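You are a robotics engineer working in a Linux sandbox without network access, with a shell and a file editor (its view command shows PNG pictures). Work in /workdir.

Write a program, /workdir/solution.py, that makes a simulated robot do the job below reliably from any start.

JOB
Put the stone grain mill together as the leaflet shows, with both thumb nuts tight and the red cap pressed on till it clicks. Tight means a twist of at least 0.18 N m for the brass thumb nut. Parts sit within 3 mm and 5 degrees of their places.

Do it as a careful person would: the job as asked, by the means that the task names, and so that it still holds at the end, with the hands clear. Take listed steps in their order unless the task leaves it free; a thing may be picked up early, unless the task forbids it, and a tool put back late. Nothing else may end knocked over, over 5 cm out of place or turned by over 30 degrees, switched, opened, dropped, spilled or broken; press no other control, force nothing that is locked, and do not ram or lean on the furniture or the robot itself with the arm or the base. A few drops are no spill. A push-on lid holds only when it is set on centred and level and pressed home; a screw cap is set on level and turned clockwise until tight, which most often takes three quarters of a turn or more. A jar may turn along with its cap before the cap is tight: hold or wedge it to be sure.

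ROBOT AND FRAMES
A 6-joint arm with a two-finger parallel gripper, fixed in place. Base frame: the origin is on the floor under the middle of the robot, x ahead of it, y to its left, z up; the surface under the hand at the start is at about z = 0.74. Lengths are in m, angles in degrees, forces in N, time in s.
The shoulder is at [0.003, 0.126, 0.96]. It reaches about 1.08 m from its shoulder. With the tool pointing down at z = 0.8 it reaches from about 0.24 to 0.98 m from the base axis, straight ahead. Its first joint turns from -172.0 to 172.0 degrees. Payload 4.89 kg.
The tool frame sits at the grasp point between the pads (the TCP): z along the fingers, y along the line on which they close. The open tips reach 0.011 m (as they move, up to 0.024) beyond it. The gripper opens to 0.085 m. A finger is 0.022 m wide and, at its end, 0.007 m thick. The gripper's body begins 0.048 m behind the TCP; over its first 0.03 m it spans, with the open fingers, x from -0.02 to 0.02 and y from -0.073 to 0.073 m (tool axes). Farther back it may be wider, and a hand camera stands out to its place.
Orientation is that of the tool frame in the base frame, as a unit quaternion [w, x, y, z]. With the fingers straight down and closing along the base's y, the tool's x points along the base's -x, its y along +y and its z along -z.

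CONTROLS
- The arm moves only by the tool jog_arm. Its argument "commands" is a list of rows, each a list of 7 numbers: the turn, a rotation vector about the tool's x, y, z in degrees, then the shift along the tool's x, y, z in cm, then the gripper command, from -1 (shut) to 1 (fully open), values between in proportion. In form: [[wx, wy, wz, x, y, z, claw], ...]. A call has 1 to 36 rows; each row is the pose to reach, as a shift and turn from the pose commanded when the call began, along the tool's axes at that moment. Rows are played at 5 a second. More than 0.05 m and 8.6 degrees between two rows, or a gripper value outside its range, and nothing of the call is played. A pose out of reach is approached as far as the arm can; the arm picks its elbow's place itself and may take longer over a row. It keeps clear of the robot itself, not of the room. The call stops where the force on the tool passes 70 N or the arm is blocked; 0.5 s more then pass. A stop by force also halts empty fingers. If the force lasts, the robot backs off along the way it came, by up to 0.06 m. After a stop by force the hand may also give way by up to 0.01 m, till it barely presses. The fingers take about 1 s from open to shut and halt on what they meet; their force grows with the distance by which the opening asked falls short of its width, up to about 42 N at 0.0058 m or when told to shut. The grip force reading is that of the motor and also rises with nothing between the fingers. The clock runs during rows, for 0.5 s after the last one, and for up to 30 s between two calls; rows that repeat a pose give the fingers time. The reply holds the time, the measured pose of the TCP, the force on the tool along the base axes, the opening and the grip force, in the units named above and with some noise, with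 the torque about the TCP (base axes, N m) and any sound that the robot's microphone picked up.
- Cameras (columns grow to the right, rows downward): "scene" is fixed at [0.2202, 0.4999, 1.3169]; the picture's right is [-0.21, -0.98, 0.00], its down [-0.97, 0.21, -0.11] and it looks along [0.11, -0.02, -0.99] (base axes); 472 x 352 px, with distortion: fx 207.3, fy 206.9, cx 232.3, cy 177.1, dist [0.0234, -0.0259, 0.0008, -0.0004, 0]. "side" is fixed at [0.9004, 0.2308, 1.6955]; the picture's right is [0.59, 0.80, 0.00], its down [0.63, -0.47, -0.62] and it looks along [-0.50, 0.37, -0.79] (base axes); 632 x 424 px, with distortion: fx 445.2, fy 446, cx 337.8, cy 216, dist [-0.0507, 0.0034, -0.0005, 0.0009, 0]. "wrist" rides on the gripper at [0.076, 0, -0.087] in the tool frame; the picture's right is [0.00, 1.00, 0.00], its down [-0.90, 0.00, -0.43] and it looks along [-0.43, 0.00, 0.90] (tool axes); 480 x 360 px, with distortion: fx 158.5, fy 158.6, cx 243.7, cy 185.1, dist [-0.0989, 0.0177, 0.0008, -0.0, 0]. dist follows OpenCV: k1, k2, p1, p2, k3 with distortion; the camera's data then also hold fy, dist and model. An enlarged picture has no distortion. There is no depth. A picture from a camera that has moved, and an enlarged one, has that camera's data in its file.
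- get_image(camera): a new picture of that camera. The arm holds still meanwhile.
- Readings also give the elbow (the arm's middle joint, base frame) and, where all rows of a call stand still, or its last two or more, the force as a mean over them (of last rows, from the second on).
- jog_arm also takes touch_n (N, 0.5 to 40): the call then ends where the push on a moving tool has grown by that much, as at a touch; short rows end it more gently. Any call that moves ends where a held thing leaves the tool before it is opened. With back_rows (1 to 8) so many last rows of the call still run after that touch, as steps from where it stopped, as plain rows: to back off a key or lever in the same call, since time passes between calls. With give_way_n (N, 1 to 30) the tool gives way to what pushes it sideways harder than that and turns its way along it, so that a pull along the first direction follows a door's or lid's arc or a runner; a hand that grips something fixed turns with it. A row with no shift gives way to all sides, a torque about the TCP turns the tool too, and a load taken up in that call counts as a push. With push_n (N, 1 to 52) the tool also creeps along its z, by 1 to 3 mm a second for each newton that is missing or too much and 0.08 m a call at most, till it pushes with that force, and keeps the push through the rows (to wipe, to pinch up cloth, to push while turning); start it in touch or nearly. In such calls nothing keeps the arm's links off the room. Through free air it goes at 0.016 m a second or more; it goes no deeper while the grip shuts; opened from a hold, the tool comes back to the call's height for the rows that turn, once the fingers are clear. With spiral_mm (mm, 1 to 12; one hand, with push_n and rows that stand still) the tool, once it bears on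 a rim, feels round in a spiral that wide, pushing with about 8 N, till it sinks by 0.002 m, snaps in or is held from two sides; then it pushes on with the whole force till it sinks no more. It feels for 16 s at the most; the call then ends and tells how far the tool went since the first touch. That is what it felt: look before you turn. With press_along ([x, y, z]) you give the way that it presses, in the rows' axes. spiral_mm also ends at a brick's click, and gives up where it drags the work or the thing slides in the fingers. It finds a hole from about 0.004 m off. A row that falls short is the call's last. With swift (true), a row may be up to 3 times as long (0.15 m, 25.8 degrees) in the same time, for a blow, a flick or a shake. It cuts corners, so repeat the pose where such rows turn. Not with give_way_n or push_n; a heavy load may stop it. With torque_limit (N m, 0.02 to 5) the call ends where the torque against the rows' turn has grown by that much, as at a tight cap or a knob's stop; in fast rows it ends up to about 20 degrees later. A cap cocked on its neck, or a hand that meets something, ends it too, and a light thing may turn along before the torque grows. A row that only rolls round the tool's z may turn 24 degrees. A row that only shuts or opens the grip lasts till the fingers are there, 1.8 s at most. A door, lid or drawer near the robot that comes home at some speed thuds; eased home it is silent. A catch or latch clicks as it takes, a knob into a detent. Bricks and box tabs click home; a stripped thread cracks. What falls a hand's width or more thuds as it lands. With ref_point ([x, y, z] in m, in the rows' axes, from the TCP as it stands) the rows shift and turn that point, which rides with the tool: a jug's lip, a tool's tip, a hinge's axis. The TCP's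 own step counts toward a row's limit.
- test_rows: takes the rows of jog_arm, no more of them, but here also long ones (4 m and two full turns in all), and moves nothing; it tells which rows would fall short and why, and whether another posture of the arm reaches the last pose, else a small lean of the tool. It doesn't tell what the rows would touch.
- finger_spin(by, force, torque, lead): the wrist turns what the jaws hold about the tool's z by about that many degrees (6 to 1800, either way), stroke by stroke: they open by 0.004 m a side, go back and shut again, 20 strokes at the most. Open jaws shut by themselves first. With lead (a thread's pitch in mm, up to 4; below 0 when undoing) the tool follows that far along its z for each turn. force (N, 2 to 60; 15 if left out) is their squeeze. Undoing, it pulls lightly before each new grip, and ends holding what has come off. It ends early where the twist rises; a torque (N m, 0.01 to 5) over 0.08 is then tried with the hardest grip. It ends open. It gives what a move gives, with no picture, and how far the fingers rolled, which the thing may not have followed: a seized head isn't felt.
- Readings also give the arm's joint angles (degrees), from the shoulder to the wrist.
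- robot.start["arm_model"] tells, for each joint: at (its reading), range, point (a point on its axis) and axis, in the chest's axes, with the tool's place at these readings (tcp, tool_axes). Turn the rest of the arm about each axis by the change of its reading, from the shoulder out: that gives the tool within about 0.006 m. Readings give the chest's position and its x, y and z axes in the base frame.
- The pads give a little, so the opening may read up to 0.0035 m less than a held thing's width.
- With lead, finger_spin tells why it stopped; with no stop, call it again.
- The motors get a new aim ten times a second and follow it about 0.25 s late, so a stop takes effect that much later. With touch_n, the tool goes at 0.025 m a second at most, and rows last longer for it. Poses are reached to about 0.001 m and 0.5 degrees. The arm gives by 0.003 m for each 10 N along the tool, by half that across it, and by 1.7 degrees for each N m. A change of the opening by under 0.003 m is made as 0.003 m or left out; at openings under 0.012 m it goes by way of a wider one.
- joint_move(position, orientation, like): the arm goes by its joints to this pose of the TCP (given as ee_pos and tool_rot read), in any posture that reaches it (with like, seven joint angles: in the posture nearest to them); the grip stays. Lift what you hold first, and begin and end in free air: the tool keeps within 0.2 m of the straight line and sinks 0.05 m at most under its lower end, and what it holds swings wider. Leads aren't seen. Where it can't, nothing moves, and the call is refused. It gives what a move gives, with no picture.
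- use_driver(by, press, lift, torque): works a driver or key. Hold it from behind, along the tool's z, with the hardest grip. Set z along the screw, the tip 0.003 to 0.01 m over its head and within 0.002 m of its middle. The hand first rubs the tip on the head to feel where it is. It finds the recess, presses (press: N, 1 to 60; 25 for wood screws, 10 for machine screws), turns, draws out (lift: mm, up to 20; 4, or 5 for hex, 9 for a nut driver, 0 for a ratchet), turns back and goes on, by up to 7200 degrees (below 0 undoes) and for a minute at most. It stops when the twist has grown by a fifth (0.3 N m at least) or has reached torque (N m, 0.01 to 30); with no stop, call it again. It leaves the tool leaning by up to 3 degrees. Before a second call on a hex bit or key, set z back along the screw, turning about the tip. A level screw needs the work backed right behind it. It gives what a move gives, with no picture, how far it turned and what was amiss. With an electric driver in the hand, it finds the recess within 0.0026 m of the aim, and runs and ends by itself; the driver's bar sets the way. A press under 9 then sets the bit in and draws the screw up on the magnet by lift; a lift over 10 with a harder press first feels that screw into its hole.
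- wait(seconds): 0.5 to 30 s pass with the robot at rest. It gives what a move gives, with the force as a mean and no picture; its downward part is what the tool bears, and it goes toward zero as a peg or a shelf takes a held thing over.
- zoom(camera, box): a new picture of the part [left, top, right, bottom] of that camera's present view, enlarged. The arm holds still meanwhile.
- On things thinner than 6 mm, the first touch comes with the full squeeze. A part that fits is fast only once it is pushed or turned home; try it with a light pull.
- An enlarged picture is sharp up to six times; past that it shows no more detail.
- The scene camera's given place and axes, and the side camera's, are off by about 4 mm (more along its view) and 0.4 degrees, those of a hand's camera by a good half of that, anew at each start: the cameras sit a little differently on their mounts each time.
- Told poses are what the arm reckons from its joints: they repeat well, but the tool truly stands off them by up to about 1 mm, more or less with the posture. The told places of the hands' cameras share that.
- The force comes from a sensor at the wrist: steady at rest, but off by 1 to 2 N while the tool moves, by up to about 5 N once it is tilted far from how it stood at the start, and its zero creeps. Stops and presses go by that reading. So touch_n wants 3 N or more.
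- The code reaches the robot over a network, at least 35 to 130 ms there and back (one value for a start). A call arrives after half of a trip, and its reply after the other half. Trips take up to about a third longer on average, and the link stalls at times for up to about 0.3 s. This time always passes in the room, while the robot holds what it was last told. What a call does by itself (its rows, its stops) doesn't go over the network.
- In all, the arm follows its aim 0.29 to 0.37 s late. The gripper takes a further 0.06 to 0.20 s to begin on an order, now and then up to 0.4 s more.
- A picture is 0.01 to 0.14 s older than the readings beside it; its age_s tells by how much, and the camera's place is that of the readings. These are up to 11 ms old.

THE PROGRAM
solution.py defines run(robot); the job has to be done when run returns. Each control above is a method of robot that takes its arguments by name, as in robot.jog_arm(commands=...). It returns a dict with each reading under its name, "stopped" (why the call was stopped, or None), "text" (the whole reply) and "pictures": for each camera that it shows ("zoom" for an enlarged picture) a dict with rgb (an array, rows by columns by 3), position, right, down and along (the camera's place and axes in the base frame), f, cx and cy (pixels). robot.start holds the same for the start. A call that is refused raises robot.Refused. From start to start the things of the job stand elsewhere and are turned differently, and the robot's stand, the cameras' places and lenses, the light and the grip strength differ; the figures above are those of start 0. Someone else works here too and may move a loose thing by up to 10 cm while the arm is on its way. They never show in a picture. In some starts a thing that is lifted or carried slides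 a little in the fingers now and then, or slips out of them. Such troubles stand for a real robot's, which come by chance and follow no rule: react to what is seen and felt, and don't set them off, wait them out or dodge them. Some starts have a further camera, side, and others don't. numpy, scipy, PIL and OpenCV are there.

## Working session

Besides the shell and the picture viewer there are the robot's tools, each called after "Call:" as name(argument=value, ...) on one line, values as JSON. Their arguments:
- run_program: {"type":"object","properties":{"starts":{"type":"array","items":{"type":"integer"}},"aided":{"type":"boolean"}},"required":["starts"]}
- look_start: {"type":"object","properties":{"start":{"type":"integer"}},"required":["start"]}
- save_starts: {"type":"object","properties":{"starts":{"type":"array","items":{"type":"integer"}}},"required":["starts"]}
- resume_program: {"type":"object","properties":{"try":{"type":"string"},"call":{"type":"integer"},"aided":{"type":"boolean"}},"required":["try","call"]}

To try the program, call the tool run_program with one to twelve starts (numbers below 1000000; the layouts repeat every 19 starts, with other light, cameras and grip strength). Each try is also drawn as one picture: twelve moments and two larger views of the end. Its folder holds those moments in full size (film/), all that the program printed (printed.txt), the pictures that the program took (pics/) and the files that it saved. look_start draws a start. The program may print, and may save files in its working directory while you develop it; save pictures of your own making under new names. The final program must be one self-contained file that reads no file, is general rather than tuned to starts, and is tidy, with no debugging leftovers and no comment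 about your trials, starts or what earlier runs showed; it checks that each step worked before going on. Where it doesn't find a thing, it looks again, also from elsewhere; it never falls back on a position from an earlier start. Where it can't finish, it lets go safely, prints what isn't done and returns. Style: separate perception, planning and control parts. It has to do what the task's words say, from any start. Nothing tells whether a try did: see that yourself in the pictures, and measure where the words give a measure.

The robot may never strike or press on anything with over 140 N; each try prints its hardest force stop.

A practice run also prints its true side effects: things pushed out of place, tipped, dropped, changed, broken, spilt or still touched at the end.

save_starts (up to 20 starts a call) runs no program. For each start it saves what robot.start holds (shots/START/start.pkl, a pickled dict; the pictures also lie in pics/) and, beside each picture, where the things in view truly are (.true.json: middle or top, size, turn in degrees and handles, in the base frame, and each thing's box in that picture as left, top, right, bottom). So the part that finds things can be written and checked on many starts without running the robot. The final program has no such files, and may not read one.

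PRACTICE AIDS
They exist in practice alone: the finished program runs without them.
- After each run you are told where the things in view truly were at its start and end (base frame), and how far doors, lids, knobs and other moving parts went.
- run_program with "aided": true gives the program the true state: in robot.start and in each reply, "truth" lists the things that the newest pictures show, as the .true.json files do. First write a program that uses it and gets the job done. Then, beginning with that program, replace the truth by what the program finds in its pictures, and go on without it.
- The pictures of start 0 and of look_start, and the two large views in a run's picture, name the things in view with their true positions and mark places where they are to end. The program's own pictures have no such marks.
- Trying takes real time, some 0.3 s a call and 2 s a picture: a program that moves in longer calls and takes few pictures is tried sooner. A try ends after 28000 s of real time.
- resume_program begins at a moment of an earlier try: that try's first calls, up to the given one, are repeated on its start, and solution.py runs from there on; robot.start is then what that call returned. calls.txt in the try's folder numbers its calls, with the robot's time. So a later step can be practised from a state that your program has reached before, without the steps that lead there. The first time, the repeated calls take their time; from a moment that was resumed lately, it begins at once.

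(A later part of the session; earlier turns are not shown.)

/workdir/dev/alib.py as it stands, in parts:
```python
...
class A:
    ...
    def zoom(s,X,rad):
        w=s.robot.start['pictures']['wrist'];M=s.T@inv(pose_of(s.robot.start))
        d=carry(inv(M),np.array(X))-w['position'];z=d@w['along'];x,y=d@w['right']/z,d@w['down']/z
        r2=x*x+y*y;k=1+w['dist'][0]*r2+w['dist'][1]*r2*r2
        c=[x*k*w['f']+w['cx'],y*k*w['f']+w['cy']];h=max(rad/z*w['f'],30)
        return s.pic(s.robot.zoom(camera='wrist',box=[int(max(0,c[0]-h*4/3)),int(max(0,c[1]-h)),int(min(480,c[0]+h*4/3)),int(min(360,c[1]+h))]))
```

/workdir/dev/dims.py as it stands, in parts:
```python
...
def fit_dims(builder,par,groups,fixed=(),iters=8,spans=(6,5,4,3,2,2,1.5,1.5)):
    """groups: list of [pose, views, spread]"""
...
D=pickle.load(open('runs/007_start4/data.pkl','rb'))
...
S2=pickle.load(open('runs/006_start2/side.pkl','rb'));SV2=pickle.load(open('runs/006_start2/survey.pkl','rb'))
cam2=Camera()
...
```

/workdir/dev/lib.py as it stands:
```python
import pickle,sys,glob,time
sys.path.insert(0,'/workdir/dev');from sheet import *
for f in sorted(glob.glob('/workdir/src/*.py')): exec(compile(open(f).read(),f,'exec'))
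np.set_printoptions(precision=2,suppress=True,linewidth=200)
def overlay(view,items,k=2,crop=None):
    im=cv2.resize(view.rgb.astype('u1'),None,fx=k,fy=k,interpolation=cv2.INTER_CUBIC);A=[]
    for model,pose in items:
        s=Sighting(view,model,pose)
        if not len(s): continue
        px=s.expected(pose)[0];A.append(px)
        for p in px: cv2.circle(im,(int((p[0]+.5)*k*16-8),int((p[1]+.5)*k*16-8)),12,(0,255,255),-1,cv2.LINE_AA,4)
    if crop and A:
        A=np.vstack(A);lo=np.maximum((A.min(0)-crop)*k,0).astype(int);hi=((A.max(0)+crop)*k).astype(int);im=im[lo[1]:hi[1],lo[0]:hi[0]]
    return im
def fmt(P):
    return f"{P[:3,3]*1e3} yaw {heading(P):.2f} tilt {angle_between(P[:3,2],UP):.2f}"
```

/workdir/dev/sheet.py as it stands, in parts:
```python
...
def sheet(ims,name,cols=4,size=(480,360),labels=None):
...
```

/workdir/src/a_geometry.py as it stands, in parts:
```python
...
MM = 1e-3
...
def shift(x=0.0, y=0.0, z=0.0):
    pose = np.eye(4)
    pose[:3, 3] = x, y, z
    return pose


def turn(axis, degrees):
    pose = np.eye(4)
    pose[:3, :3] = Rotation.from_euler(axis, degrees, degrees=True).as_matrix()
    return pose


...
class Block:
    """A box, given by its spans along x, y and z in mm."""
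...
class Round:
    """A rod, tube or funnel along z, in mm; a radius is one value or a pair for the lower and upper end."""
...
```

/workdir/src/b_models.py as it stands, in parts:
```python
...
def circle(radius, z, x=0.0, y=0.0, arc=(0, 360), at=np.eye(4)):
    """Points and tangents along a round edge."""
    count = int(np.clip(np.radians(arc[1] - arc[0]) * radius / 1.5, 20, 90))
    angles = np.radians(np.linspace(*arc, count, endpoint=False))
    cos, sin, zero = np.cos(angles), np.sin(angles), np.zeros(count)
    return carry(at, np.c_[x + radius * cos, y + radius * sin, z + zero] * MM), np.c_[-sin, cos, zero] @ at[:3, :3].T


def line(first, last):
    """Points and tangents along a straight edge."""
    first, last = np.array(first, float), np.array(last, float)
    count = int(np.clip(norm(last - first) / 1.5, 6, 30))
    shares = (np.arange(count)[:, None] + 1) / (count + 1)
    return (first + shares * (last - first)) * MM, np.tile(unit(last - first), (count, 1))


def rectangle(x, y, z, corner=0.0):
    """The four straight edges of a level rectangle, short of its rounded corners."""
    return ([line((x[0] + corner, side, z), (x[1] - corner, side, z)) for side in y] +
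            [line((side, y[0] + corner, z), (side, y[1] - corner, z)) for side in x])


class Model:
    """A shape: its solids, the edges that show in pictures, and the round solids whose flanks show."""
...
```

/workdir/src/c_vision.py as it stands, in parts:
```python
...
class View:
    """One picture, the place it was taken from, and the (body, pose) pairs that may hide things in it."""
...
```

```bash
cd /workdir; cat dev/t_dims1.py dev/t_ortho.py; cat dev/x3.py; head -60 all_truth.txt; ls start0 start0/pics shots/0 shots/0/pics
```

```text
exec(open('/workdir/dev/dims.py').read())
def stand(top=61,hole=10.4,hx=22.01,hy=31.3,hr=4,X=85,Y=70,px=68,pr=8,sh=118,tr=4,tip=198,ri=50.6,ro=54.2,rh=64,ly=33,lz=65,ox=35.5,oz0=5.2,oz1=45.2,oy=68,tipr=3):
    S=[Block((-X,X),(-Y,Y),(oz1,top)),Block((-83,-ox),(-oy,oy),(0,oz1)),Block((ox,83),(-oy,oy),(0,oz1)),Round((top,rh),ro,ri)]
    for s in(1,-1): S+=[Round((top,sh),pr,at=shift(s*px*MM)),Round((sh,tip-1),tr,at=shift(s*px*MM))]
    E=[circle(hole,top),circle(hr,top,hx,-hy),circle(hr,top,-hx,-hy),*rectangle((-X,X),(-Y,Y),top,6),circle(ro,top),circle(ri,top)]
    for s in(1,-1): E+=[circle(pr,sh,s*px),circle(tipr,tip,s*px),line((s*ox,-oy,oz0),(s*ox,-oy,oz1))]
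    E+=[line((-ox,-Y,oz1),(ox,-Y,oz1)),line((-ox,-Y,oz0),(ox,-Y,oz0))]
    return Model('stand',S,E,flanks=(4,5,6,7))
def defaults(f): return dict(zip(f.__code__.co_varnames,[d+0.003 for d in f.__defaults__]))
G=groups('beech mill stand',yaw=.05);G[0][0]=shift(z=-0.00115)@PS
M=fit_dims(stand,defaults(stand),G,fixed=('ly','lz','rh'))
G2=side('beech mill stand',M,yaw=.03)
V2=[g[1][0] for g in G2]
P,s=fit(M,truth_pose(SV2['T'][0]),V2+[View(p,cam2) for p in SV2['P'][1:]],[.001,.001,.0005,1e-5,1e-5,.01],reach=0.005,camera=cam2);print(fmt(P),s,step_between(np.eye(4),cam2.correction)*[1e3,1e3,1e3,57,57,57])
pickle.dump(cam2.correction,open('dev/cal2.pkl','wb'))
G+=side('beech mill stand',M,yaw=.03)
M=fit_dims(stand,defaults(stand),G,fixed=('ly','lz','rh'))
ims=[overlay(G[-1][1][0],[(M,G[-1][0])],k=3,crop=10)]
def bush(r=14,h=26,hi=8.3,z1=14,r2=10,rb=7.5,zb=25):
    return Model('',[Round((z1,h),r,rb),Round((2,z1),r2)],[circle(r,h),circle(hi,h),circle(r,z1)],flanks=(0,1))
def ring(r=12.5,h=9,ri=7.7): return Model('',[Round((0,h),r,ri)],[circle(r,h),circle(ri,h),circle(r,0)],flanks=(0,))
def runner(r=36,h=18,hr=14,hh=32,sq=5.5,fx=19.5,fr=3.7): return Model('',[Round((0,h),r),Round((h,hh),hr)],[circle(r,h),circle(r,0),circle(hr,hh),*rectangle((-sq,sq),(-sq,sq),hh),circle(fr,h,fx),circle(fr,h,-fx)],flanks=(0,1))
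def bed(r=36,h=20,f=30,ri=14.6):
    return Model('',[Block((-20,20),(-f,-15),(0,h)),Block((-20,20),(15,f),(0,h)),Round((0,h),f,ri),Block((-31,31),(-18,18),(0,h))],[circle(ri,h)]+[e for z in (0,h) for e in (circle(r,z,arc=(-54,54)),circle(r,z,arc=(126,234)),line((-19,f,z),(19,f,z)),line((-19,-f,z),(19,-f,z)))])
def casing(r=49,ri=41,h=58,hc=56): return Model('',[Round((0,hc),r,ri),Round((hc,h),(r,r-3),ri)],[circle(r,hc),circle(ri,h),circle(r,0)],flanks=(0,))
def hopper(r=50,h=52,zb=40,rf=49,zf=6.5,rt=18,zt=8,ri=48.5,hi=52): return Model('',[Round((zb,h),r,r-1.5),Round((zt,zb),(rt+1.5,r),(rt,r-1.5)),Round((zf-2,zf),rf,rt)],[circle(r,h),circle(r,zb),circle(rf,zf),circle(rt,zt)],flanks=(0,))
def sleeve(r=9,h=50,ri=4.7): return Model('',[Round((0,h),r,ri)],[circle(r,h),circle(ri,h),circle(r,0)],flanks=(0,))
def nut(r=13.7,h=15,ri=4.5,z0=4,he=14.5): return Model('',[Round((z0,he),r,ri),Round((0,z0),10)],[circle(r,he),circle(ri,h),circle(r,z0)],flanks=(0,))
def cap(r=12,h=15,rt=10.5,he=13.5): return Model('',[Round((0,he),r),Round((he,h),(r,rt))],[circle(r,he),circle(rt,h),circle(r,0)],flanks=(0,))
def bridge(X=83,Y=14,h=12,hx=68,hr=4.7,ro=10.5,ri=8): return Model('',[Block((-X,X),(-Y,Y),(0,h))],[*rectangle((-X,X),(-Y,Y),h,4),*rectangle((-X,X),(-Y,Y),0,4),circle(hr,h,hx),circle(hr,h,-hx),circle(ri,h),circle(ro,h)])
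def drawer(X=34,Y=44,h=36,w=4,kr=9,kz=18,k0=53,k1=62,sr=4.5):
    at=shift(0,0,kz*MM)@turn('x',90)
    return Model('',[Block((-X,-X+w),(-Y,Y),(0,h)),Block((X-w,X),(-Y,Y),(0,h)),Block((-X,X),(-Y,-Y+w),(0,h)),Block((-X,X),(Y-w,Y),(0,h)),Round((k0,k1),kr,at=at),Round((Y,k0),sr,at=at)],
      [*rectangle((-X,X),(-Y,Y),h,3),*rectangle((-X,X),(-Y,Y),0,3),*rectangle((-X+w,X-w),(-Y+w,Y-w),h,1),circle(kr,k0,at=at),circle(kr,k1,at=at)],flanks=(4,5))
for f,name,off,yaw in ((bush,'bronze bush',0,0),(ring,'white spacer ring',0,0),(runner,'round runner stone',0,1),(bed,'flat-sided bed stone',0,1),(casing,'beech casing',0,0),(hopper,'copper hopper',0,0),(sleeve,'black sleeve',0,0),(nut,'brass thumb nut',0,0),(cap,'red spindle cap',0,0),(bridge,'dark bridge bar',0,1),(drawer,'flour catcher',9,1)):
    yaw=.05 if yaw else 1e-5
    G=groups(name,(0,off,0),yaw)+side(name,f(),(0,off,0),yaw)
    M=fit_dims(f,defaults(f),G,fixed=('zb',) if f is bush else ())
    ims.append(overlay(G[-1][1][0],[(M,G[-1][0])],k=4,crop=8))
sheet(ims,'m1.png',cols=4,size=(480,400))
import pickle,sys
sys.path.insert(0,'dev');from sheet import *
for f in ('src/0_head.py','src/a_geometry.py','dev/fit0.py'): exec(open(f).read())
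D=pickle.load(open('runs/007_start4/data.pkl','rb'))
cam=Camera()
def ortho(p,pose,xr,yr,k=4,plane='xy',off=0):
    v=View(p,cam)
    a,b=np.meshgrid(np.arange(xr[0],xr[1],1/k),np.arange(yr[1],yr[0],-1/k));o=np.full_like(a,off)
    X=np.stack({'xy':(a,b,o),'xz':(a,o,b),'yz':(o,a,b)}[plane],-1)*MM
    im=np.clip(v.sample(v.pixels(carry(pose,X))),0,255).astype('u1').copy()
    for x in range(int(np.ceil(xr[0]/10))*10,xr[1],10):
        for y in range(int(np.ceil(yr[0]/10))*10,yr[1],10):
            cv2.circle(im,(int((x-xr[0])*k),int((yr[1]-y)*k)),1,(0,0,255) if x%50 and y%50 else (0,255,0),-1)
    return im
if __name__=='__main__':
    V=D['views'][('beech mill stand',0)]
    P=shift(0.482,0.404,0.752)@turn('z',-97)
    for i,p in enumerate(V): print(i,np.round(carry(inv(P),p['position'])*1e3),p['f'])
    sheet([ortho(V[0],P,(-100,100),(-80,80),off=60),ortho(V[8],P,(-100,100),(-80,80),off=60),ortho(V[6],P,(-100,100),(-80,80),off=60),ortho(V[5],P,(-100,100),(0,160),plane='xz',off=-68)],'m1.png',cols=2,size=(800,640))
import pickle,time
np.set_printoptions(precision=4,suppress=True,linewidth=200)
def pose_of(r):
    T=shift(*r['ee_pos']);q=r['tool_rot'];T[:3,:3]=Rotation.from_quat([q[1],q[2],q[3],q[0]]).as_matrix();return T
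def tool(p,yaw,tilt=0): return shift(*p)@turn('z',yaw)@turn('y',180+tilt)
class A:
    def __init__(s,robot): s.robot=robot;s.r=robot.start;s.K=Kinematics(robot.start);s.g=1
    @property
    def T(s): return pose_of(s.r)
    def play(s,poses,hold=2,**kw):
        poses=list(poses)
        while poses:
            ch,poses=poses[:33],poses[33:]
            rows=[]
            for P in ch:
                d=step_between(s.T,P);rows.append(list(np.degrees(d[3:]))+list(d[:3]*100)+[s.g])
            s.r=s.robot.jog_arm(commands=rows+rows[-1:]*hold,**kw)
            if s.r['stopped']: print('STOP',s.r['stopped']);return
    def line(s,P,**kw):
        d=step_between(s.T,P);n=int(max(norm(d[:3])/0.04,np.degrees(norm(d[3:]))/7))+1
        T=s.T;s.play([T@nudge(d*k/n) for k in range(1,n+1)],**kw)
    def joint(s,P):
        q0=s.K.solve(s.T[None])[0];q1=s.K.solve(P[None])[0]
        for n in range(1,200):
            Ts=s.K.chain(np.linspace(q0,q1,n+1))[0]
            D=np.array([step_between(a,b) for a,b in zip(Ts,Ts[1:])])
            if norm(D[:,:3],axis=1).max()<0.04 and np.degrees(norm(D[:,3:],axis=1)).max()<7:break
        s.play(Ts[1:])
    def pic(s,r,cam='zoom'): return dict(r['pictures'][cam],T=s.T)
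    def zoom(s,X,rad):
        w=s.robot.start['pictures']['wrist'];M=s.T@inv(pose_of(s.robot.start))
        d=carry(inv(M),np.array(X))-w['position'];z=d@w['along'];x,y=d@w['right']/z,d@w['down']/z
        r2=x*x+y*y;k=1+w['dist'][0]*r2+w['dist'][1]*r2*r2
        c=[x*k*w['f']+w['cx'],y*k*w['f']+w['cy']];h=max(rad/z*w['f'],30)
        return s.pic(s.robot.zoom(camera='wrist',box=[int(max(0,c[0]-h*4/3)),int(max(0,c[1]-h)),int(min(480,c[0]+h*4/3)),int(min(360,c[1]+h))]))
def run(robot):
    a=A(robot);T=robot.start['truth'];D={'truth':T,'start':{k:v for k,v in robot.start.items()}}
    # the hand, seen by the scene camera
    sc=robot.start['pictures']['scene'];H=[]
    c=sc['position']+sc['along']*0.42;c[2]=1.05
    print(c)
    a.line(shift(z=1.08-a.T[2,3])@a.T)
    for yaw,g in ((0,1),(90,1),(90,-1),(-90,-0.3)):
        a.g=g;a.joint(tool([0.52,0.2,1.04],yaw));a.line(a.T,hold=5)
        d=a.T[:3,3]+[0,0,0.08]-sc['position'];z=d@sc['along'];u,v=d@sc['right']/z*sc['f']+sc['cx'],d@sc['down']/z*sc['f']+sc['cy']
        H.append(a.pic(robot.zoom(camera='scene',box=[int(max(u-64,0)),int(max(v-48,0)),int(u+64),int(v+48)])));H[-1]['w']=a.r['grip_width'];print(a.r['grip_width'],a.r['grip_force'])
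    D['hand']=H;a.g=1
    # convergence
    P=tool([0.45,0.45,1.06],70,20);a.joint(P)
    for i in range(4):
        print('err',step_between(a.T,P)*[1e3,1e3,1e3,57,57,57],a.r.get('mean force'),a.r['ft_torque']);a.line(P)
    V={}
    for i,t in enumerate(T):
        c=np.array(t['centre']);rad=max(t['size'])*0.55+0.004
        az=np.degrees(np.arctan2(c[1],c[0]-0.06))
        views=[(0,25),(100,5),(-100,5),(0,-20),(160,0),(-45,-15),(45,-15)]
        if t['name']=='beech mill stand': views+= [(0,0),(60,0),(-60,0),(120,0),(-120,0),(-160,0),(90,30),(-90,30)];c[2]=0.83;rad=0.09
        for yaw,tilt in views:
            P=tool([0,0,0],az+yaw,tilt);al=P[:3,:3]@unit(np.array([-0.35,0,0.9]))
            for dist in np.arange(0.17,0.5,0.01):
                P[:3,3]=c-al*dist-P[:3,:3]@[0.076,0,-0.087]
                tall=[x for x in T if x['foot_top_z'][1]>0.9 and norm(np.array(x['centre'][:2])-P[:2,3])<0.25]
                if P[2,3]>(0.99 if tall else 0.9):break
            q=a.K.solve(P[None])[0]
            if np.isnan(q).any() or q[2]<15 or abs(q[5])>170 or q[2]>150: continue
            U=shift(z=max(0,1.02-P[2,3]))@P
            if np.isnan(a.K.solve(U[None])).any():continue
            a.joint(U);a.line(P,hold=4)
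            V.setdefault((t['name'],i),[]).append(a.zoom(c,rad))
            a.line(U,hold=0)
    D['views']=V;print({k:len(v) for k,v in V.items()})
    pickle.dump(D,open('data.pkl','wb'))
START 0 [0.4307, 0.3146, 1.041] [-0.001, 0.0, 1.0, 0.0] [-0.0001, -0.0, 0.96] [24.3, -1.5, 0.0, 106.5, 105.0, 90.0, 24.3] ['scene', 'wrist', 'side'] [0.2202 0.4999 1.3169] [ 0.1082 -0.0233 -0.9939] (352, 472, 3) 207.3 (360, 480, 3) 158.5
    beech casing [0.52, 0.595, 0.781] [0.098, 0.098, 0.058] 0.0 0 [0.752, 0.81] {}
    beech mill stand [0.369, 0.494, 0.851] [0.17, 0.14, 0.198] 177.0 0 [0.752, 0.95] {}
    black crank [0.094, 0.62, 0.789] [0.113, 0.026, 0.07] 0.0 3 [0.752, 0.826] {}
    black sleeve [0.308, 0.382, 0.777] [0.018, 0.018, 0.05] 83.0 0 [0.752, 0.802] {}
    black sleeve [0.388, 0.593, 0.777] [0.018, 0.018, 0.05] 47.0 0 [0.752, 0.802] {}
    brass thumb nut [0.351, 0.353, 0.759] [0.028, 0.028, 0.015] 159.0 0 [0.752, 0.767] {}
    brass thumb nut [0.604, 0.499, 0.759] [0.028, 0.028, 0.015] 165.0 0 [0.752, 0.767] {}
    bronze bush [0.223, 0.62, 0.765] [0.028, 0.028, 0.026] -113.0 0 [0.752, 0.778] {}
    copper hopper [0.691, 0.593, 0.778] [0.1, 0.098, 0.052] -80.0 0 [0.752, 0.804] {}
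    dark bridge bar [0.547, 0.341, 0.758] [0.166, 0.028, 0.012] 179.0 0 [0.752, 0.764] {}
    flat-sided bed stone [-0.025, 0.505, 0.762] [0.072, 0.06, 0.02] 0.0 0 [0.752, 0.772] {}
    flour catcher [0.216, 0.361, 0.77] [0.068, 0.106, 0.036] 179.0 0 [0.752, 0.788] {}
    red spindle cap [0.511, 0.4, 0.759] [0.024, 0.024, 0.015] -58.0 0 [0.752, 0.767] {}
    round runner stone [0.09, 0.505, 0.768] [0.072, 0.072, 0.032] 0.0 0 [0.752, 0.784] {}
    steel spindle [-0.008, 0.62, 0.84] [0.014, 0.014, 0.168] 0.0 0 [0.756, 0.924] {}
    white spacer ring [0.017, 0.368, 0.756] [0.025, 0.025, 0.009] 167.0 0 [0.752, 0.761] {}
START 1 [0.1285, 0.5251, 1.0645] [0.0, 0.0, 1.0, 0.0] [0.0, 0.0, 0.9601] [67.9, 3.8, 0.0, 97.6, 101.4, 90.0, 68.0] ['scene', 'wrist', 'side'] [0.3998 0.5001 1.4769] [-0.1713  0.0694 -0.9828] (352, 472, 3) 209.1 (360, 480, 3) 158.5
    beech casing [0.62, 0.695, 0.781] [0.098, 0.098, 0.058] 0.0 0 [0.752, 0.81] {}
    beech mill stand [0.472, 0.671, 0.851] [0.17, 0.14, 0.198] -88.0 0 [0.752, 0.95] {}
    black crank [0.194, 0.72, 0.789] [0.113, 0.026, 0.07] 0.0 3 [0.752, 0.826] {}
    black sleeve [0.597, 0.486, 0.777] [0.018, 0.018, 0.05] 104.0 0 [0.752, 0.802] {}
    black sleeve [0.745, 0.488, 0.777] [0.018, 0.018, 0.05] -156.0 0 [0.752, 0.802] {}
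    brass thumb nut [0.4, 0.465, 0.759] [0.028, 0.028, 0.015] 158.0 0 [0.752, 0.767] {}
    brass thumb nut [0.777, 0.532, 0.759] [0.028, 0.028, 0.015] -49.0 0 [0.752, 0.767] {}
    bronze bush [0.311, 0.726, 0.765] [0.028, 0.028, 0.026] -136.0 0 [0.752, 0.778] {}
    copper hopper [0.756, 0.677, 0.778] [0.1, 0.098, 0.052] 71.0 0 [0.752, 0.804] {}
    dark bridge bar [0.69, 0.585, 0.758] [0.166, 0.028, 0.012] 0.0 0 [0.752, 0.764] {}
    flat-sided bed stone [0.075, 0.605, 0.762] [0.072, 0.06, 0.02] 0.0 0 [0.752, 0.772] {}
    flour catcher [0.288, 0.516, 0.77] [0.068, 0.106, 0.036] 0.0 0 [0.752, 0.788] {}
    red spindle cap [0.292, 0.639, 0.759] [0.024, 0.024, 0.015] -11.0 0 [0.752, 0.767] {}
    round runner stone [0.19, 0.605, 0.768] [0.072, 0.072, 0.032] 0.0 0 [0.752, 0.784] {}
    steel spindle [0.092, 0.72, 0.84] [0.014, 0.014, 0.168] 0.0 0 [0.756, 0.924] {}
    white spacer ring [0.136, 0.503, 0.756] [0.025, 0.025, 0.009] 111.0 0 [0.752, 0.761] {}
START 2 [0.1213, 0.4325, 1.0619] [0.001, 0.0, 1.0, 0.001] [-0.0002, -0.0001, 0.9598] [64.1, -9.4, 0.0, 110.5, 101.3, 90.0, 64.1] ['scene', 'wrist', 'side'] [ 0.4002 -0.4991  1.4763] [ 0.196   0.7156 -0.6705] (352, 472, 3) 209.5 (360, 480, 3) 158.5
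    beech casing [0.532, 0.622, 0.781] [0.098, 0.098, 0.058] 107.0 0 [0.752, 0.81] {}
    beech mill stand [0.33, 0.57, 0.851] [0.17, 0.14, 0.198] 0.0 0 [0.752, 0.95] {}
    black crank [0.12, 0.618, 0.787] [0.113, 0.026, 0.07] -74.0 0 [0.752, 0.822] {}
    black sleeve [0.21, 0.608, 0.777] [0.018, 0.018, 0.05] 65.0 0 [0.752, 0.802] {}
    black sleeve [0.417, 0.346, 0.777] [0.018, 0.018, 0.05] 15.0 0 [0.752, 0.802] {}
    brass thumb nut [0.538, 0.461, 0.759] [0.028, 0.028, 0.015] -115.0 0 [0.752, 0.767] {}
    brass thumb nut [0.543, 0.36, 0.759] [0.028, 0.028, 0.015] 133.0 0 [0.752, 0.767] {}
    bronze bush [0.212, 0.545, 0.765] [0.028, 0.028, 0.026] -46.0 0 [0.752, 0.778] {}
    copper hopper [0.711, 0.57, 0.778] [0.1, 0.098, 0.052] 43.0 0 [0.752, 0.804] {}
    dark bridge bar [0.679, 0.451, 0.758] [0.166, 0.028, 0.012] -170.0 0 [0.752, 0.764] {}
    flat-sided bed stone [0.007, 0.371, 0.762] [0.072, 0.06, 0.02] 74.0 0 [0.752, 0.772] {}
    flour catcher [0.32, 0.413, 0.77] [0.068, 0.106, 0.036] -58.0 0 [0.752, 0.788] {}
    red spindle cap [0.212, 0.371, 0.759] [0.024, 0.024, 0.015] 131.0 0 [0.752, 0.767] {}
    round runner stone [0.09, 0.505, 0.768] [0.072, 0.072, 0.032] 0.0 0 [0.752, 0.784] {}
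    steel spindle [-0.008, 0.62, 0.84] [0.014, 0.014, 0.168] 0.0 0 [0.756, 0.924] {}
    white spacer ring [0.078, 0.37, 0.756] [0.025, 0.025, 0.009] -27.0 0 [0.752, 0.761] {}
START 3 [0.3614, 0.3936, 1.063] [0.0, 0.0, 1.0, 0.0] [0.0001, 0.0, 0.96] [36.9, -0.9, 0.0, 102.6, 101.7, 90.0, 36.9] ['scene', 'wrist', 'side'] [0.2199 0.5001 1.4769] [-0.0724  0.1062 -0.9917] (352, 472, 3) 210.9 (360, 480, 3) 158.5
    beech casing [0.495, 0.768, 0.781] [0.098, 0.098, 0.058] -9.0 0 [0.752, 0.81] {}
    beech mill stand [0.311, 0.711, 0.851] [0.17, 0.14, 0.198] -10.0 0 [0.752, 0.95] {}
    black crank [0.094, 0.77, 0.789] [0.113, 0.026, 0.07] 0.0 3 [0.752, 0.826] {}
    black sleeve [0.399, 0.58, 0.777] [0.018, 0.018, 0.05] -177.0 0 [0.752, 0.802] {}
    black sleeve [0.485, 0.675, 0.777] [0.018, 0.018, 0.05] -89.0 0 [0.752, 0.802] {}
    brass thumb nut [0.514, 0.589, 0.759] [0.028, 0.028, 0.015] -146.0 0 [0.752, 0.767] {}
    brass thumb nut [0.611, 0.581, 0.759] [0.028, 0.028, 0.015] 21.0 0 [0.752, 0.767] {}
    bronze bush [0.445, 0.63, 0.765] [0.028, 0.028, 0.026] -144.0 0 [0.752, 0.778] {}
shots/0:
pics
start.pkl

shots/0/pics:
000_scene.json
000_scene.png
000_scene.true.json
000_side.json
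000_side.png
000_side.true.json
000_wrist.json
000_wrist.png
000_wrist.true.json

start0:
pics

start0/pics:
000_scene.json
000_scene.png
000_side.json
000_side.png
000_wrist.json
000_wrist.png
```

View /workdir/start0/pics/000_side.png

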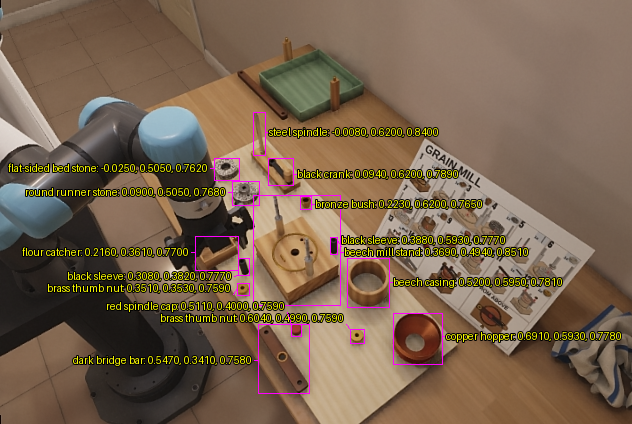

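```bash
cd /workdir; cat > dev/t_show.py <<'E'
exec(open('/workdir/dev/dims.py').read())
print([(k,len(v)) for k,v in D['views'].items()])
print([(t['name'],t['centre'],t['size'],t['yaw'],t['tilt']) for t in D['truth'] if 'crank' in t['name'] or 'spindle' in t['name']])
print(list(S2.keys()))
ims=[p['rgb'] for (n,i),ps in D['views'].items() if n in('steel spindle','black crank') for p in ps]
ims+=[p['rgb'] for (n,i,px),p in S2.items() if n in('steel spindle','black crank')]
sheet(ims,'m1.png',cols=4)
P=pickle.load(open('runs/004_start0/parts.pkl','rb'));print(type(P),len(P), list(P)[:30] if isinstance(P,dict) else '')
E
python3 dev/t_show.py; ls runs runs/00[1-5]*/pics | head -150
```

```text
[(('beech mill stand', 0), 14), (('bronze bush', 1), 6), (('flat-sided bed stone', 2), 6), (('steel spindle', 3), 6), (('white spacer ring', 4), 5), (('round runner stone', 5), 6), (('beech casing', 6), 3), (('copper hopper', 7), 1), (('dark bridge bar', 8), 6), (('black crank', 9), 5), (('flour catcher', 10), 5), (('black sleeve', 11), 5), (('black sleeve', 12), 5), (('brass thumb nut', 13), 6), (('brass thumb nut', 14), 5), (('red spindle cap', 15), 5)]
[('steel spindle', [0.142, 0.62, 0.84], [0.014, 0.014, 0.168], 0.0, 0), ('black crank', [0.471, 0.565, 0.764], [0.113, 0.026, 0.07], 45.0, 87), ('red spindle cap', [0.759, 0.337, 0.759], [0.024, 0.024, 0.015], 27.0, 0)]
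[('beech mill stand', 0, 0.62), ('beech casing', 6, 0.62), ('copper hopper', 7, 0.62), ('dark bridge bar', 8, 0.62), ('black sleeve', 11, 0.62), ('black sleeve', 12, 0.62), ('brass thumb nut', 13, 0.62), ('brass thumb nut', 14, 0.62), ('beech mill stand', 0, 0.38), ('bronze bush', 1, 0.38), ('flat-sided bed stone', 2, 0.38), ('steel spindle', 3, 0.38), ('white spacer ring', 4, 0.38), ('round runner stone', 5, 0.38), ('black crank', 9, 0.38), ('flour catcher', 10, 0.38), ('red spindle cap', 15, 0.38)]
<class 'dict'> 28 [('beech mill stand', 0, 0), ('beech mill stand', 0, 1), ('bronze bush', 1, 0), ('bronze bush', 1, 1), ('flat-sided bed stone', 2, 0), ('steel spindle', 3, 0), ('steel spindle', 3, 1), ('white spacer ring', 4, 0), ('round runner stone', 5, 0), ('round runner stone', 5, 1), ('beech casing', 6, 0), ('beech casing', 6, 1), ('copper hopper', 7, 1), ('dark bridge bar', 8, 0), ('dark bridge bar', 8, 1), ('black crank', 9, 0), ('black crank', 9, 1), ('flour catcher', 10, 0), ('black sleeve', 11, 0), ('black sleeve', 11, 1), ('black sleeve', 12, 0), ('black sleeve', 12, 1), ('brass thumb nut', 13, 0), ('brass thumb nut', 13, 1), ('brass thumb nut', 14, 0), ('brass thumb nut', 14, 1), ('red spindle cap', 15, 0), ('red spindle cap', 15, 1)]
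runs:
002_start0
003_start0
004_start0
005_start0
005_start1
005_start13
005_start2
005_start4
005_start6
006_start13
006_start2
006_start4
006_start6
007_start4
008_start0

runs/002_start0/pics:
000_scene.json
000_scene.png
000_side.json
000_side.png
000_wrist.json
000_wrist.png
001_zoom.json
001_zoom.png
003_wrist.json
003_wrist.png
004_zoom.json
004_zoom.png

runs/003_start0/pics:
000_scene.json
000_scene.png
000_side.json
000_side.png
000_wrist.json
000_wrist.png
002_wrist.json
002_wrist.png
003_zoom.json
003_zoom.png
004_zoom.json
004_zoom.png
005_zoom.json
005_zoom.png
006_zoom.json
006_zoom.png
007_zoom.json
007_zoom.png
008_zoom.json
008_zoom.png
009_zoom.json
009_zoom.png
010_zoom.json
010_zoom.png
011_zoom.json
011_zoom.png

runs/004_start0/pics:
000_scene.json
000_scene.png
000_side.json
000_side.png
000_wrist.json
000_wrist.png
002_zoom.json
002_zoom.png
003_zoom.json
003_zoom.png
004_zoom.json
004_zoom.png
005_zoom.json
005_zoom.png
006_zoom.json
006_zoom.png
007_zoom.json
007_zoom.png
008_zoom.json
008_zoom.png
009_zoom.json
009_zoom.png
010_zoom.json
010_zoom.png
011_zoom.json
011_zoom.png
012_zoom.json
012_zoom.png
013_zoom.json
013_zoom.png
014_zoom.json
014_zoom.png
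015_zoom.json
015_zoom.png
016_zoom.json
016_zoom.png
017_zoom.json
017_zoom.png
021_zoom.json
021_zoom.png
023_zoom.json
023_zoom.png
026_zoom.json
026_zoom.png
028_zoom.json
028_zoom.png
030_zoom.json
030_zoom.png
034_zoom.json
034_zoom.png
036_zoom.json
036_zoom.png
038_zoom.json
038_zoom.png
042_zoom.json
042_zoom.png
044_zoom.json
044_zoom.png
047_zoom.json
047_zoom.png
049_zoom.json
049_zoom.png
052_zoom.json
052_zoom.png
055_zoom.json
055_zoom.png
057_zoom.json
057_zoom.png
059_zoom.json
059_zoom.png
062_zoom.json
062_zoom.png
064_zoom.json
064_zoom.png
068_zoom.json
068_zoom.png
070_zoom.json
070_zoom.png
073_zoom.json
073_zoom.png
075_zoom.json
075_zoom.png
077_zoom.json
077_zoom.png
080_zoom.json
080_zoom.png
082_zoom.json
082_zoom.png
085_zoom.json
085_zoom.png
```

View /workdir/m1.png

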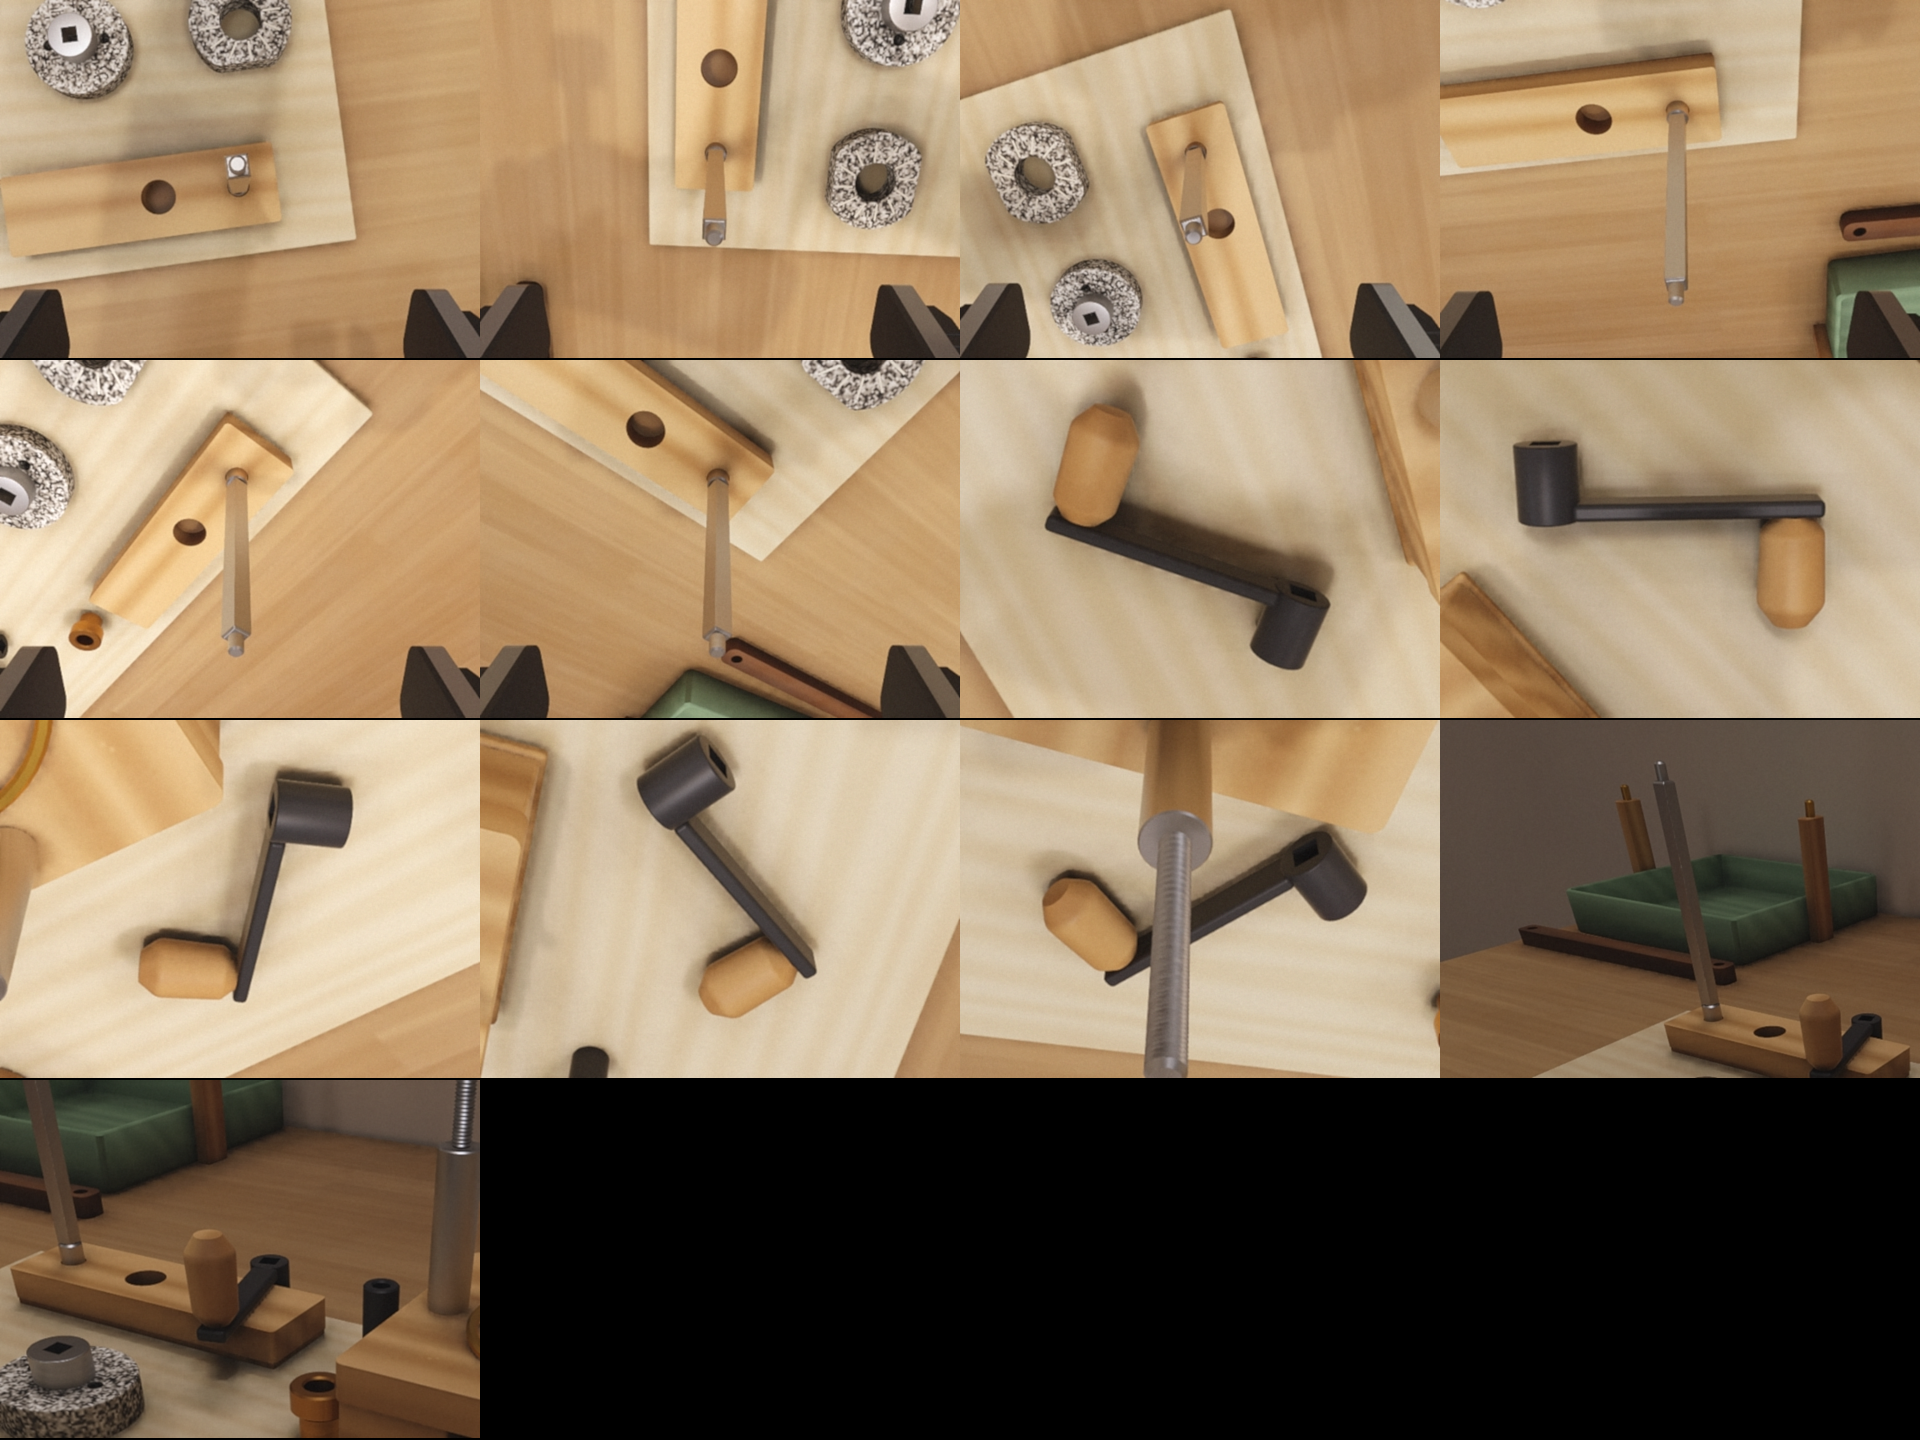

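```bash
cd /workdir; python3 - <<'E'
import sys;sys.path.insert(0,'dev');from sheet import *
import glob
fs=sorted(glob.glob('runs/003_start0/pics/*zoom.png'))
sheet([cv2.imread(f)[:,:,::-1] for f in fs],'m2.png',cols=3,size=(560,420))
E
cat > dev/t_dims2.py <<'E'
exec(open('/workdir/dev/dims.py').read())
cam2.correction=pickle.load(open('dev/cal2.pkl','rb'))
def defaults(f): return dict(zip(f.__code__.co_varnames,[d+0.003 for d in f.__defaults__]))
def spindle(sq=5,z0=22,z1=157,pr=3.6,h=168,fr=7,zf=20):
    S=[Round((0,zf),fr),Block((-sq,sq),(-sq,sq),(zf,z1)),Round((z1,h),pr)]
    E=[circle(pr,h),circle(fr,zf),*rectangle((-sq,sq),(-sq,sq),z1)]+[line((a*sq,b*sq,z0+3),(a*sq,b*sq,z1)) for a in(1,-1) for b in (1,-1)]
    return Model('',S,E,flanks=(2,))
def holder(x0=-20,x1=160,Y=24,h=18,r0=7.5,xh=58,r1=12.5):
    return Model('',[Block((x0,x1),(-Y,Y),(0,h))],[*rectangle((x0,x1),(-Y,Y),h,3),circle(r0,h),circle(r1,h,xh)])
def crank(hr=12,hh=28,sq=5.5,a0=20,a1=28,aw=7,x1=101,kx=89,kr=12,k0=33,k1=63,kt=70,ktr=7):
    at=shift(kx*MM)
    S=[Round((0,hh),hr),Block((hr-2,x1),(-aw,aw),(a0,a1)),Round((a1,k0),(ktr,kr),at=at),Round((k0,k1),kr,at=at),Round((k1,kt),(kr,ktr),at=at)]
    E=[circle(hr,0),circle(hr,hh,arc=(40,320)),*rectangle((-sq,sq),(-sq,sq),hh),*rectangle((-sq,sq),(-sq,sq),0),circle(ktr,kt,kx)]
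    E+=[line((hr+2,s*aw,z),(x1-2,s*aw,z)) for s in (1,-1) for z in (a0,a1)]+[line((x1,-aw,z),(x1,aw,z)) for z in (a0,a1)]+[line((x1,s*aw,a0),(x1,s*aw,a1)) for s in (1,-1)]
    return Model('',S,E,flanks=(0,2,3,4))
ims=[]
V=[View(p,cam) for p in D['views'][('steel spindle',3)]]
G=[[shift(0.142,0.62,0.756),V,[.002,.002,1e-6,.003,.003,.05]]]
M=fit_dims(spindle,defaults(spindle),G);print(fmt(G[0][0]))
GH=[[shift(0.142,0.62,0.752),V,[.002,.002,1e-6,1e-6,1e-6,.05]]]
H=fit_dims(holder,defaults(holder),GH,spans=(10,8,6,5,4,3,2,2,1.5));print(fmt(GH[0][0]))
for v in V[1:5]: ims.append(overlay(v,[(M,G[0][0]),(H,GH[0][0])]))
V=[View(p,cam) for p in D['views'][('black crank',9)]][:4]
best=[]
for yaw in range(0,360,45):
  for s in (90,-90):
    P=shift(0.471,0.565,0.764)@turn('z',yaw)@turn('x',s)@shift(-0.0445,0,-0.035)
    P,sup=fit(crank(),P,V,[.004,.004,.001,.05,.1,.01],reach=0.005);best.append((sup,yaw,s,P))
best.sort(key=lambda b:-b[0]);print([b[:3] for b in best[:3]])
G=[[best[0][3],V,[.003,.003,.003,.05,.05,.05]]]
M=fit_dims(crank,defaults(crank),G,spans=(10,8,6,5,4,3,2,2,1.5));print(fmt(G[0][0]),G[0][0])
for v in V: ims.append(overlay(v,[(M,G[0][0])]))
sheet(ims,'m1.png',cols=3,size=(640,480))
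E
python3 dev/t_dims2.py
```

```text
spindle sq=4.79 z0=22.00(~2.0) z1=158.92 pr=3.48 h=166.52 fr=7.93 zf=17.10(~0.3)
[141.79 619.55 756.  ] yaw -0.39 tilt 0.02
holder x0=-27.02 x1=163.26(~0.2) Y=28.00 h=20.07 r0=7.76 xh=56.17 r1=11.95
[141.77 619.65 752.  ] yaw -0.12 tilt 0.00
[(0.5984960264132491, 45, 90), (0.26376200823225876, 225, 90), (0.25001089022001954, 225, -90)]
crank hr=11.18 hh=27.81 sq=5.24 a0=20.97 a1=27.29 aw=6.36 x1=99.66 kx=89.08 kr=12.55 k0=33.85(~0.2) k1=62.05(~0.2) kt=69.32 ktr=7.05
[413.93 557.1  763.09] yaw 44.68 tilt 87.41 [[ 0.71 -0.02  0.7   0.41]
 [ 0.7   0.04 -0.71  0.56]
 [-0.01  1.    0.05  0.76]
 [ 0.    0.    0.    1.  ]]
```

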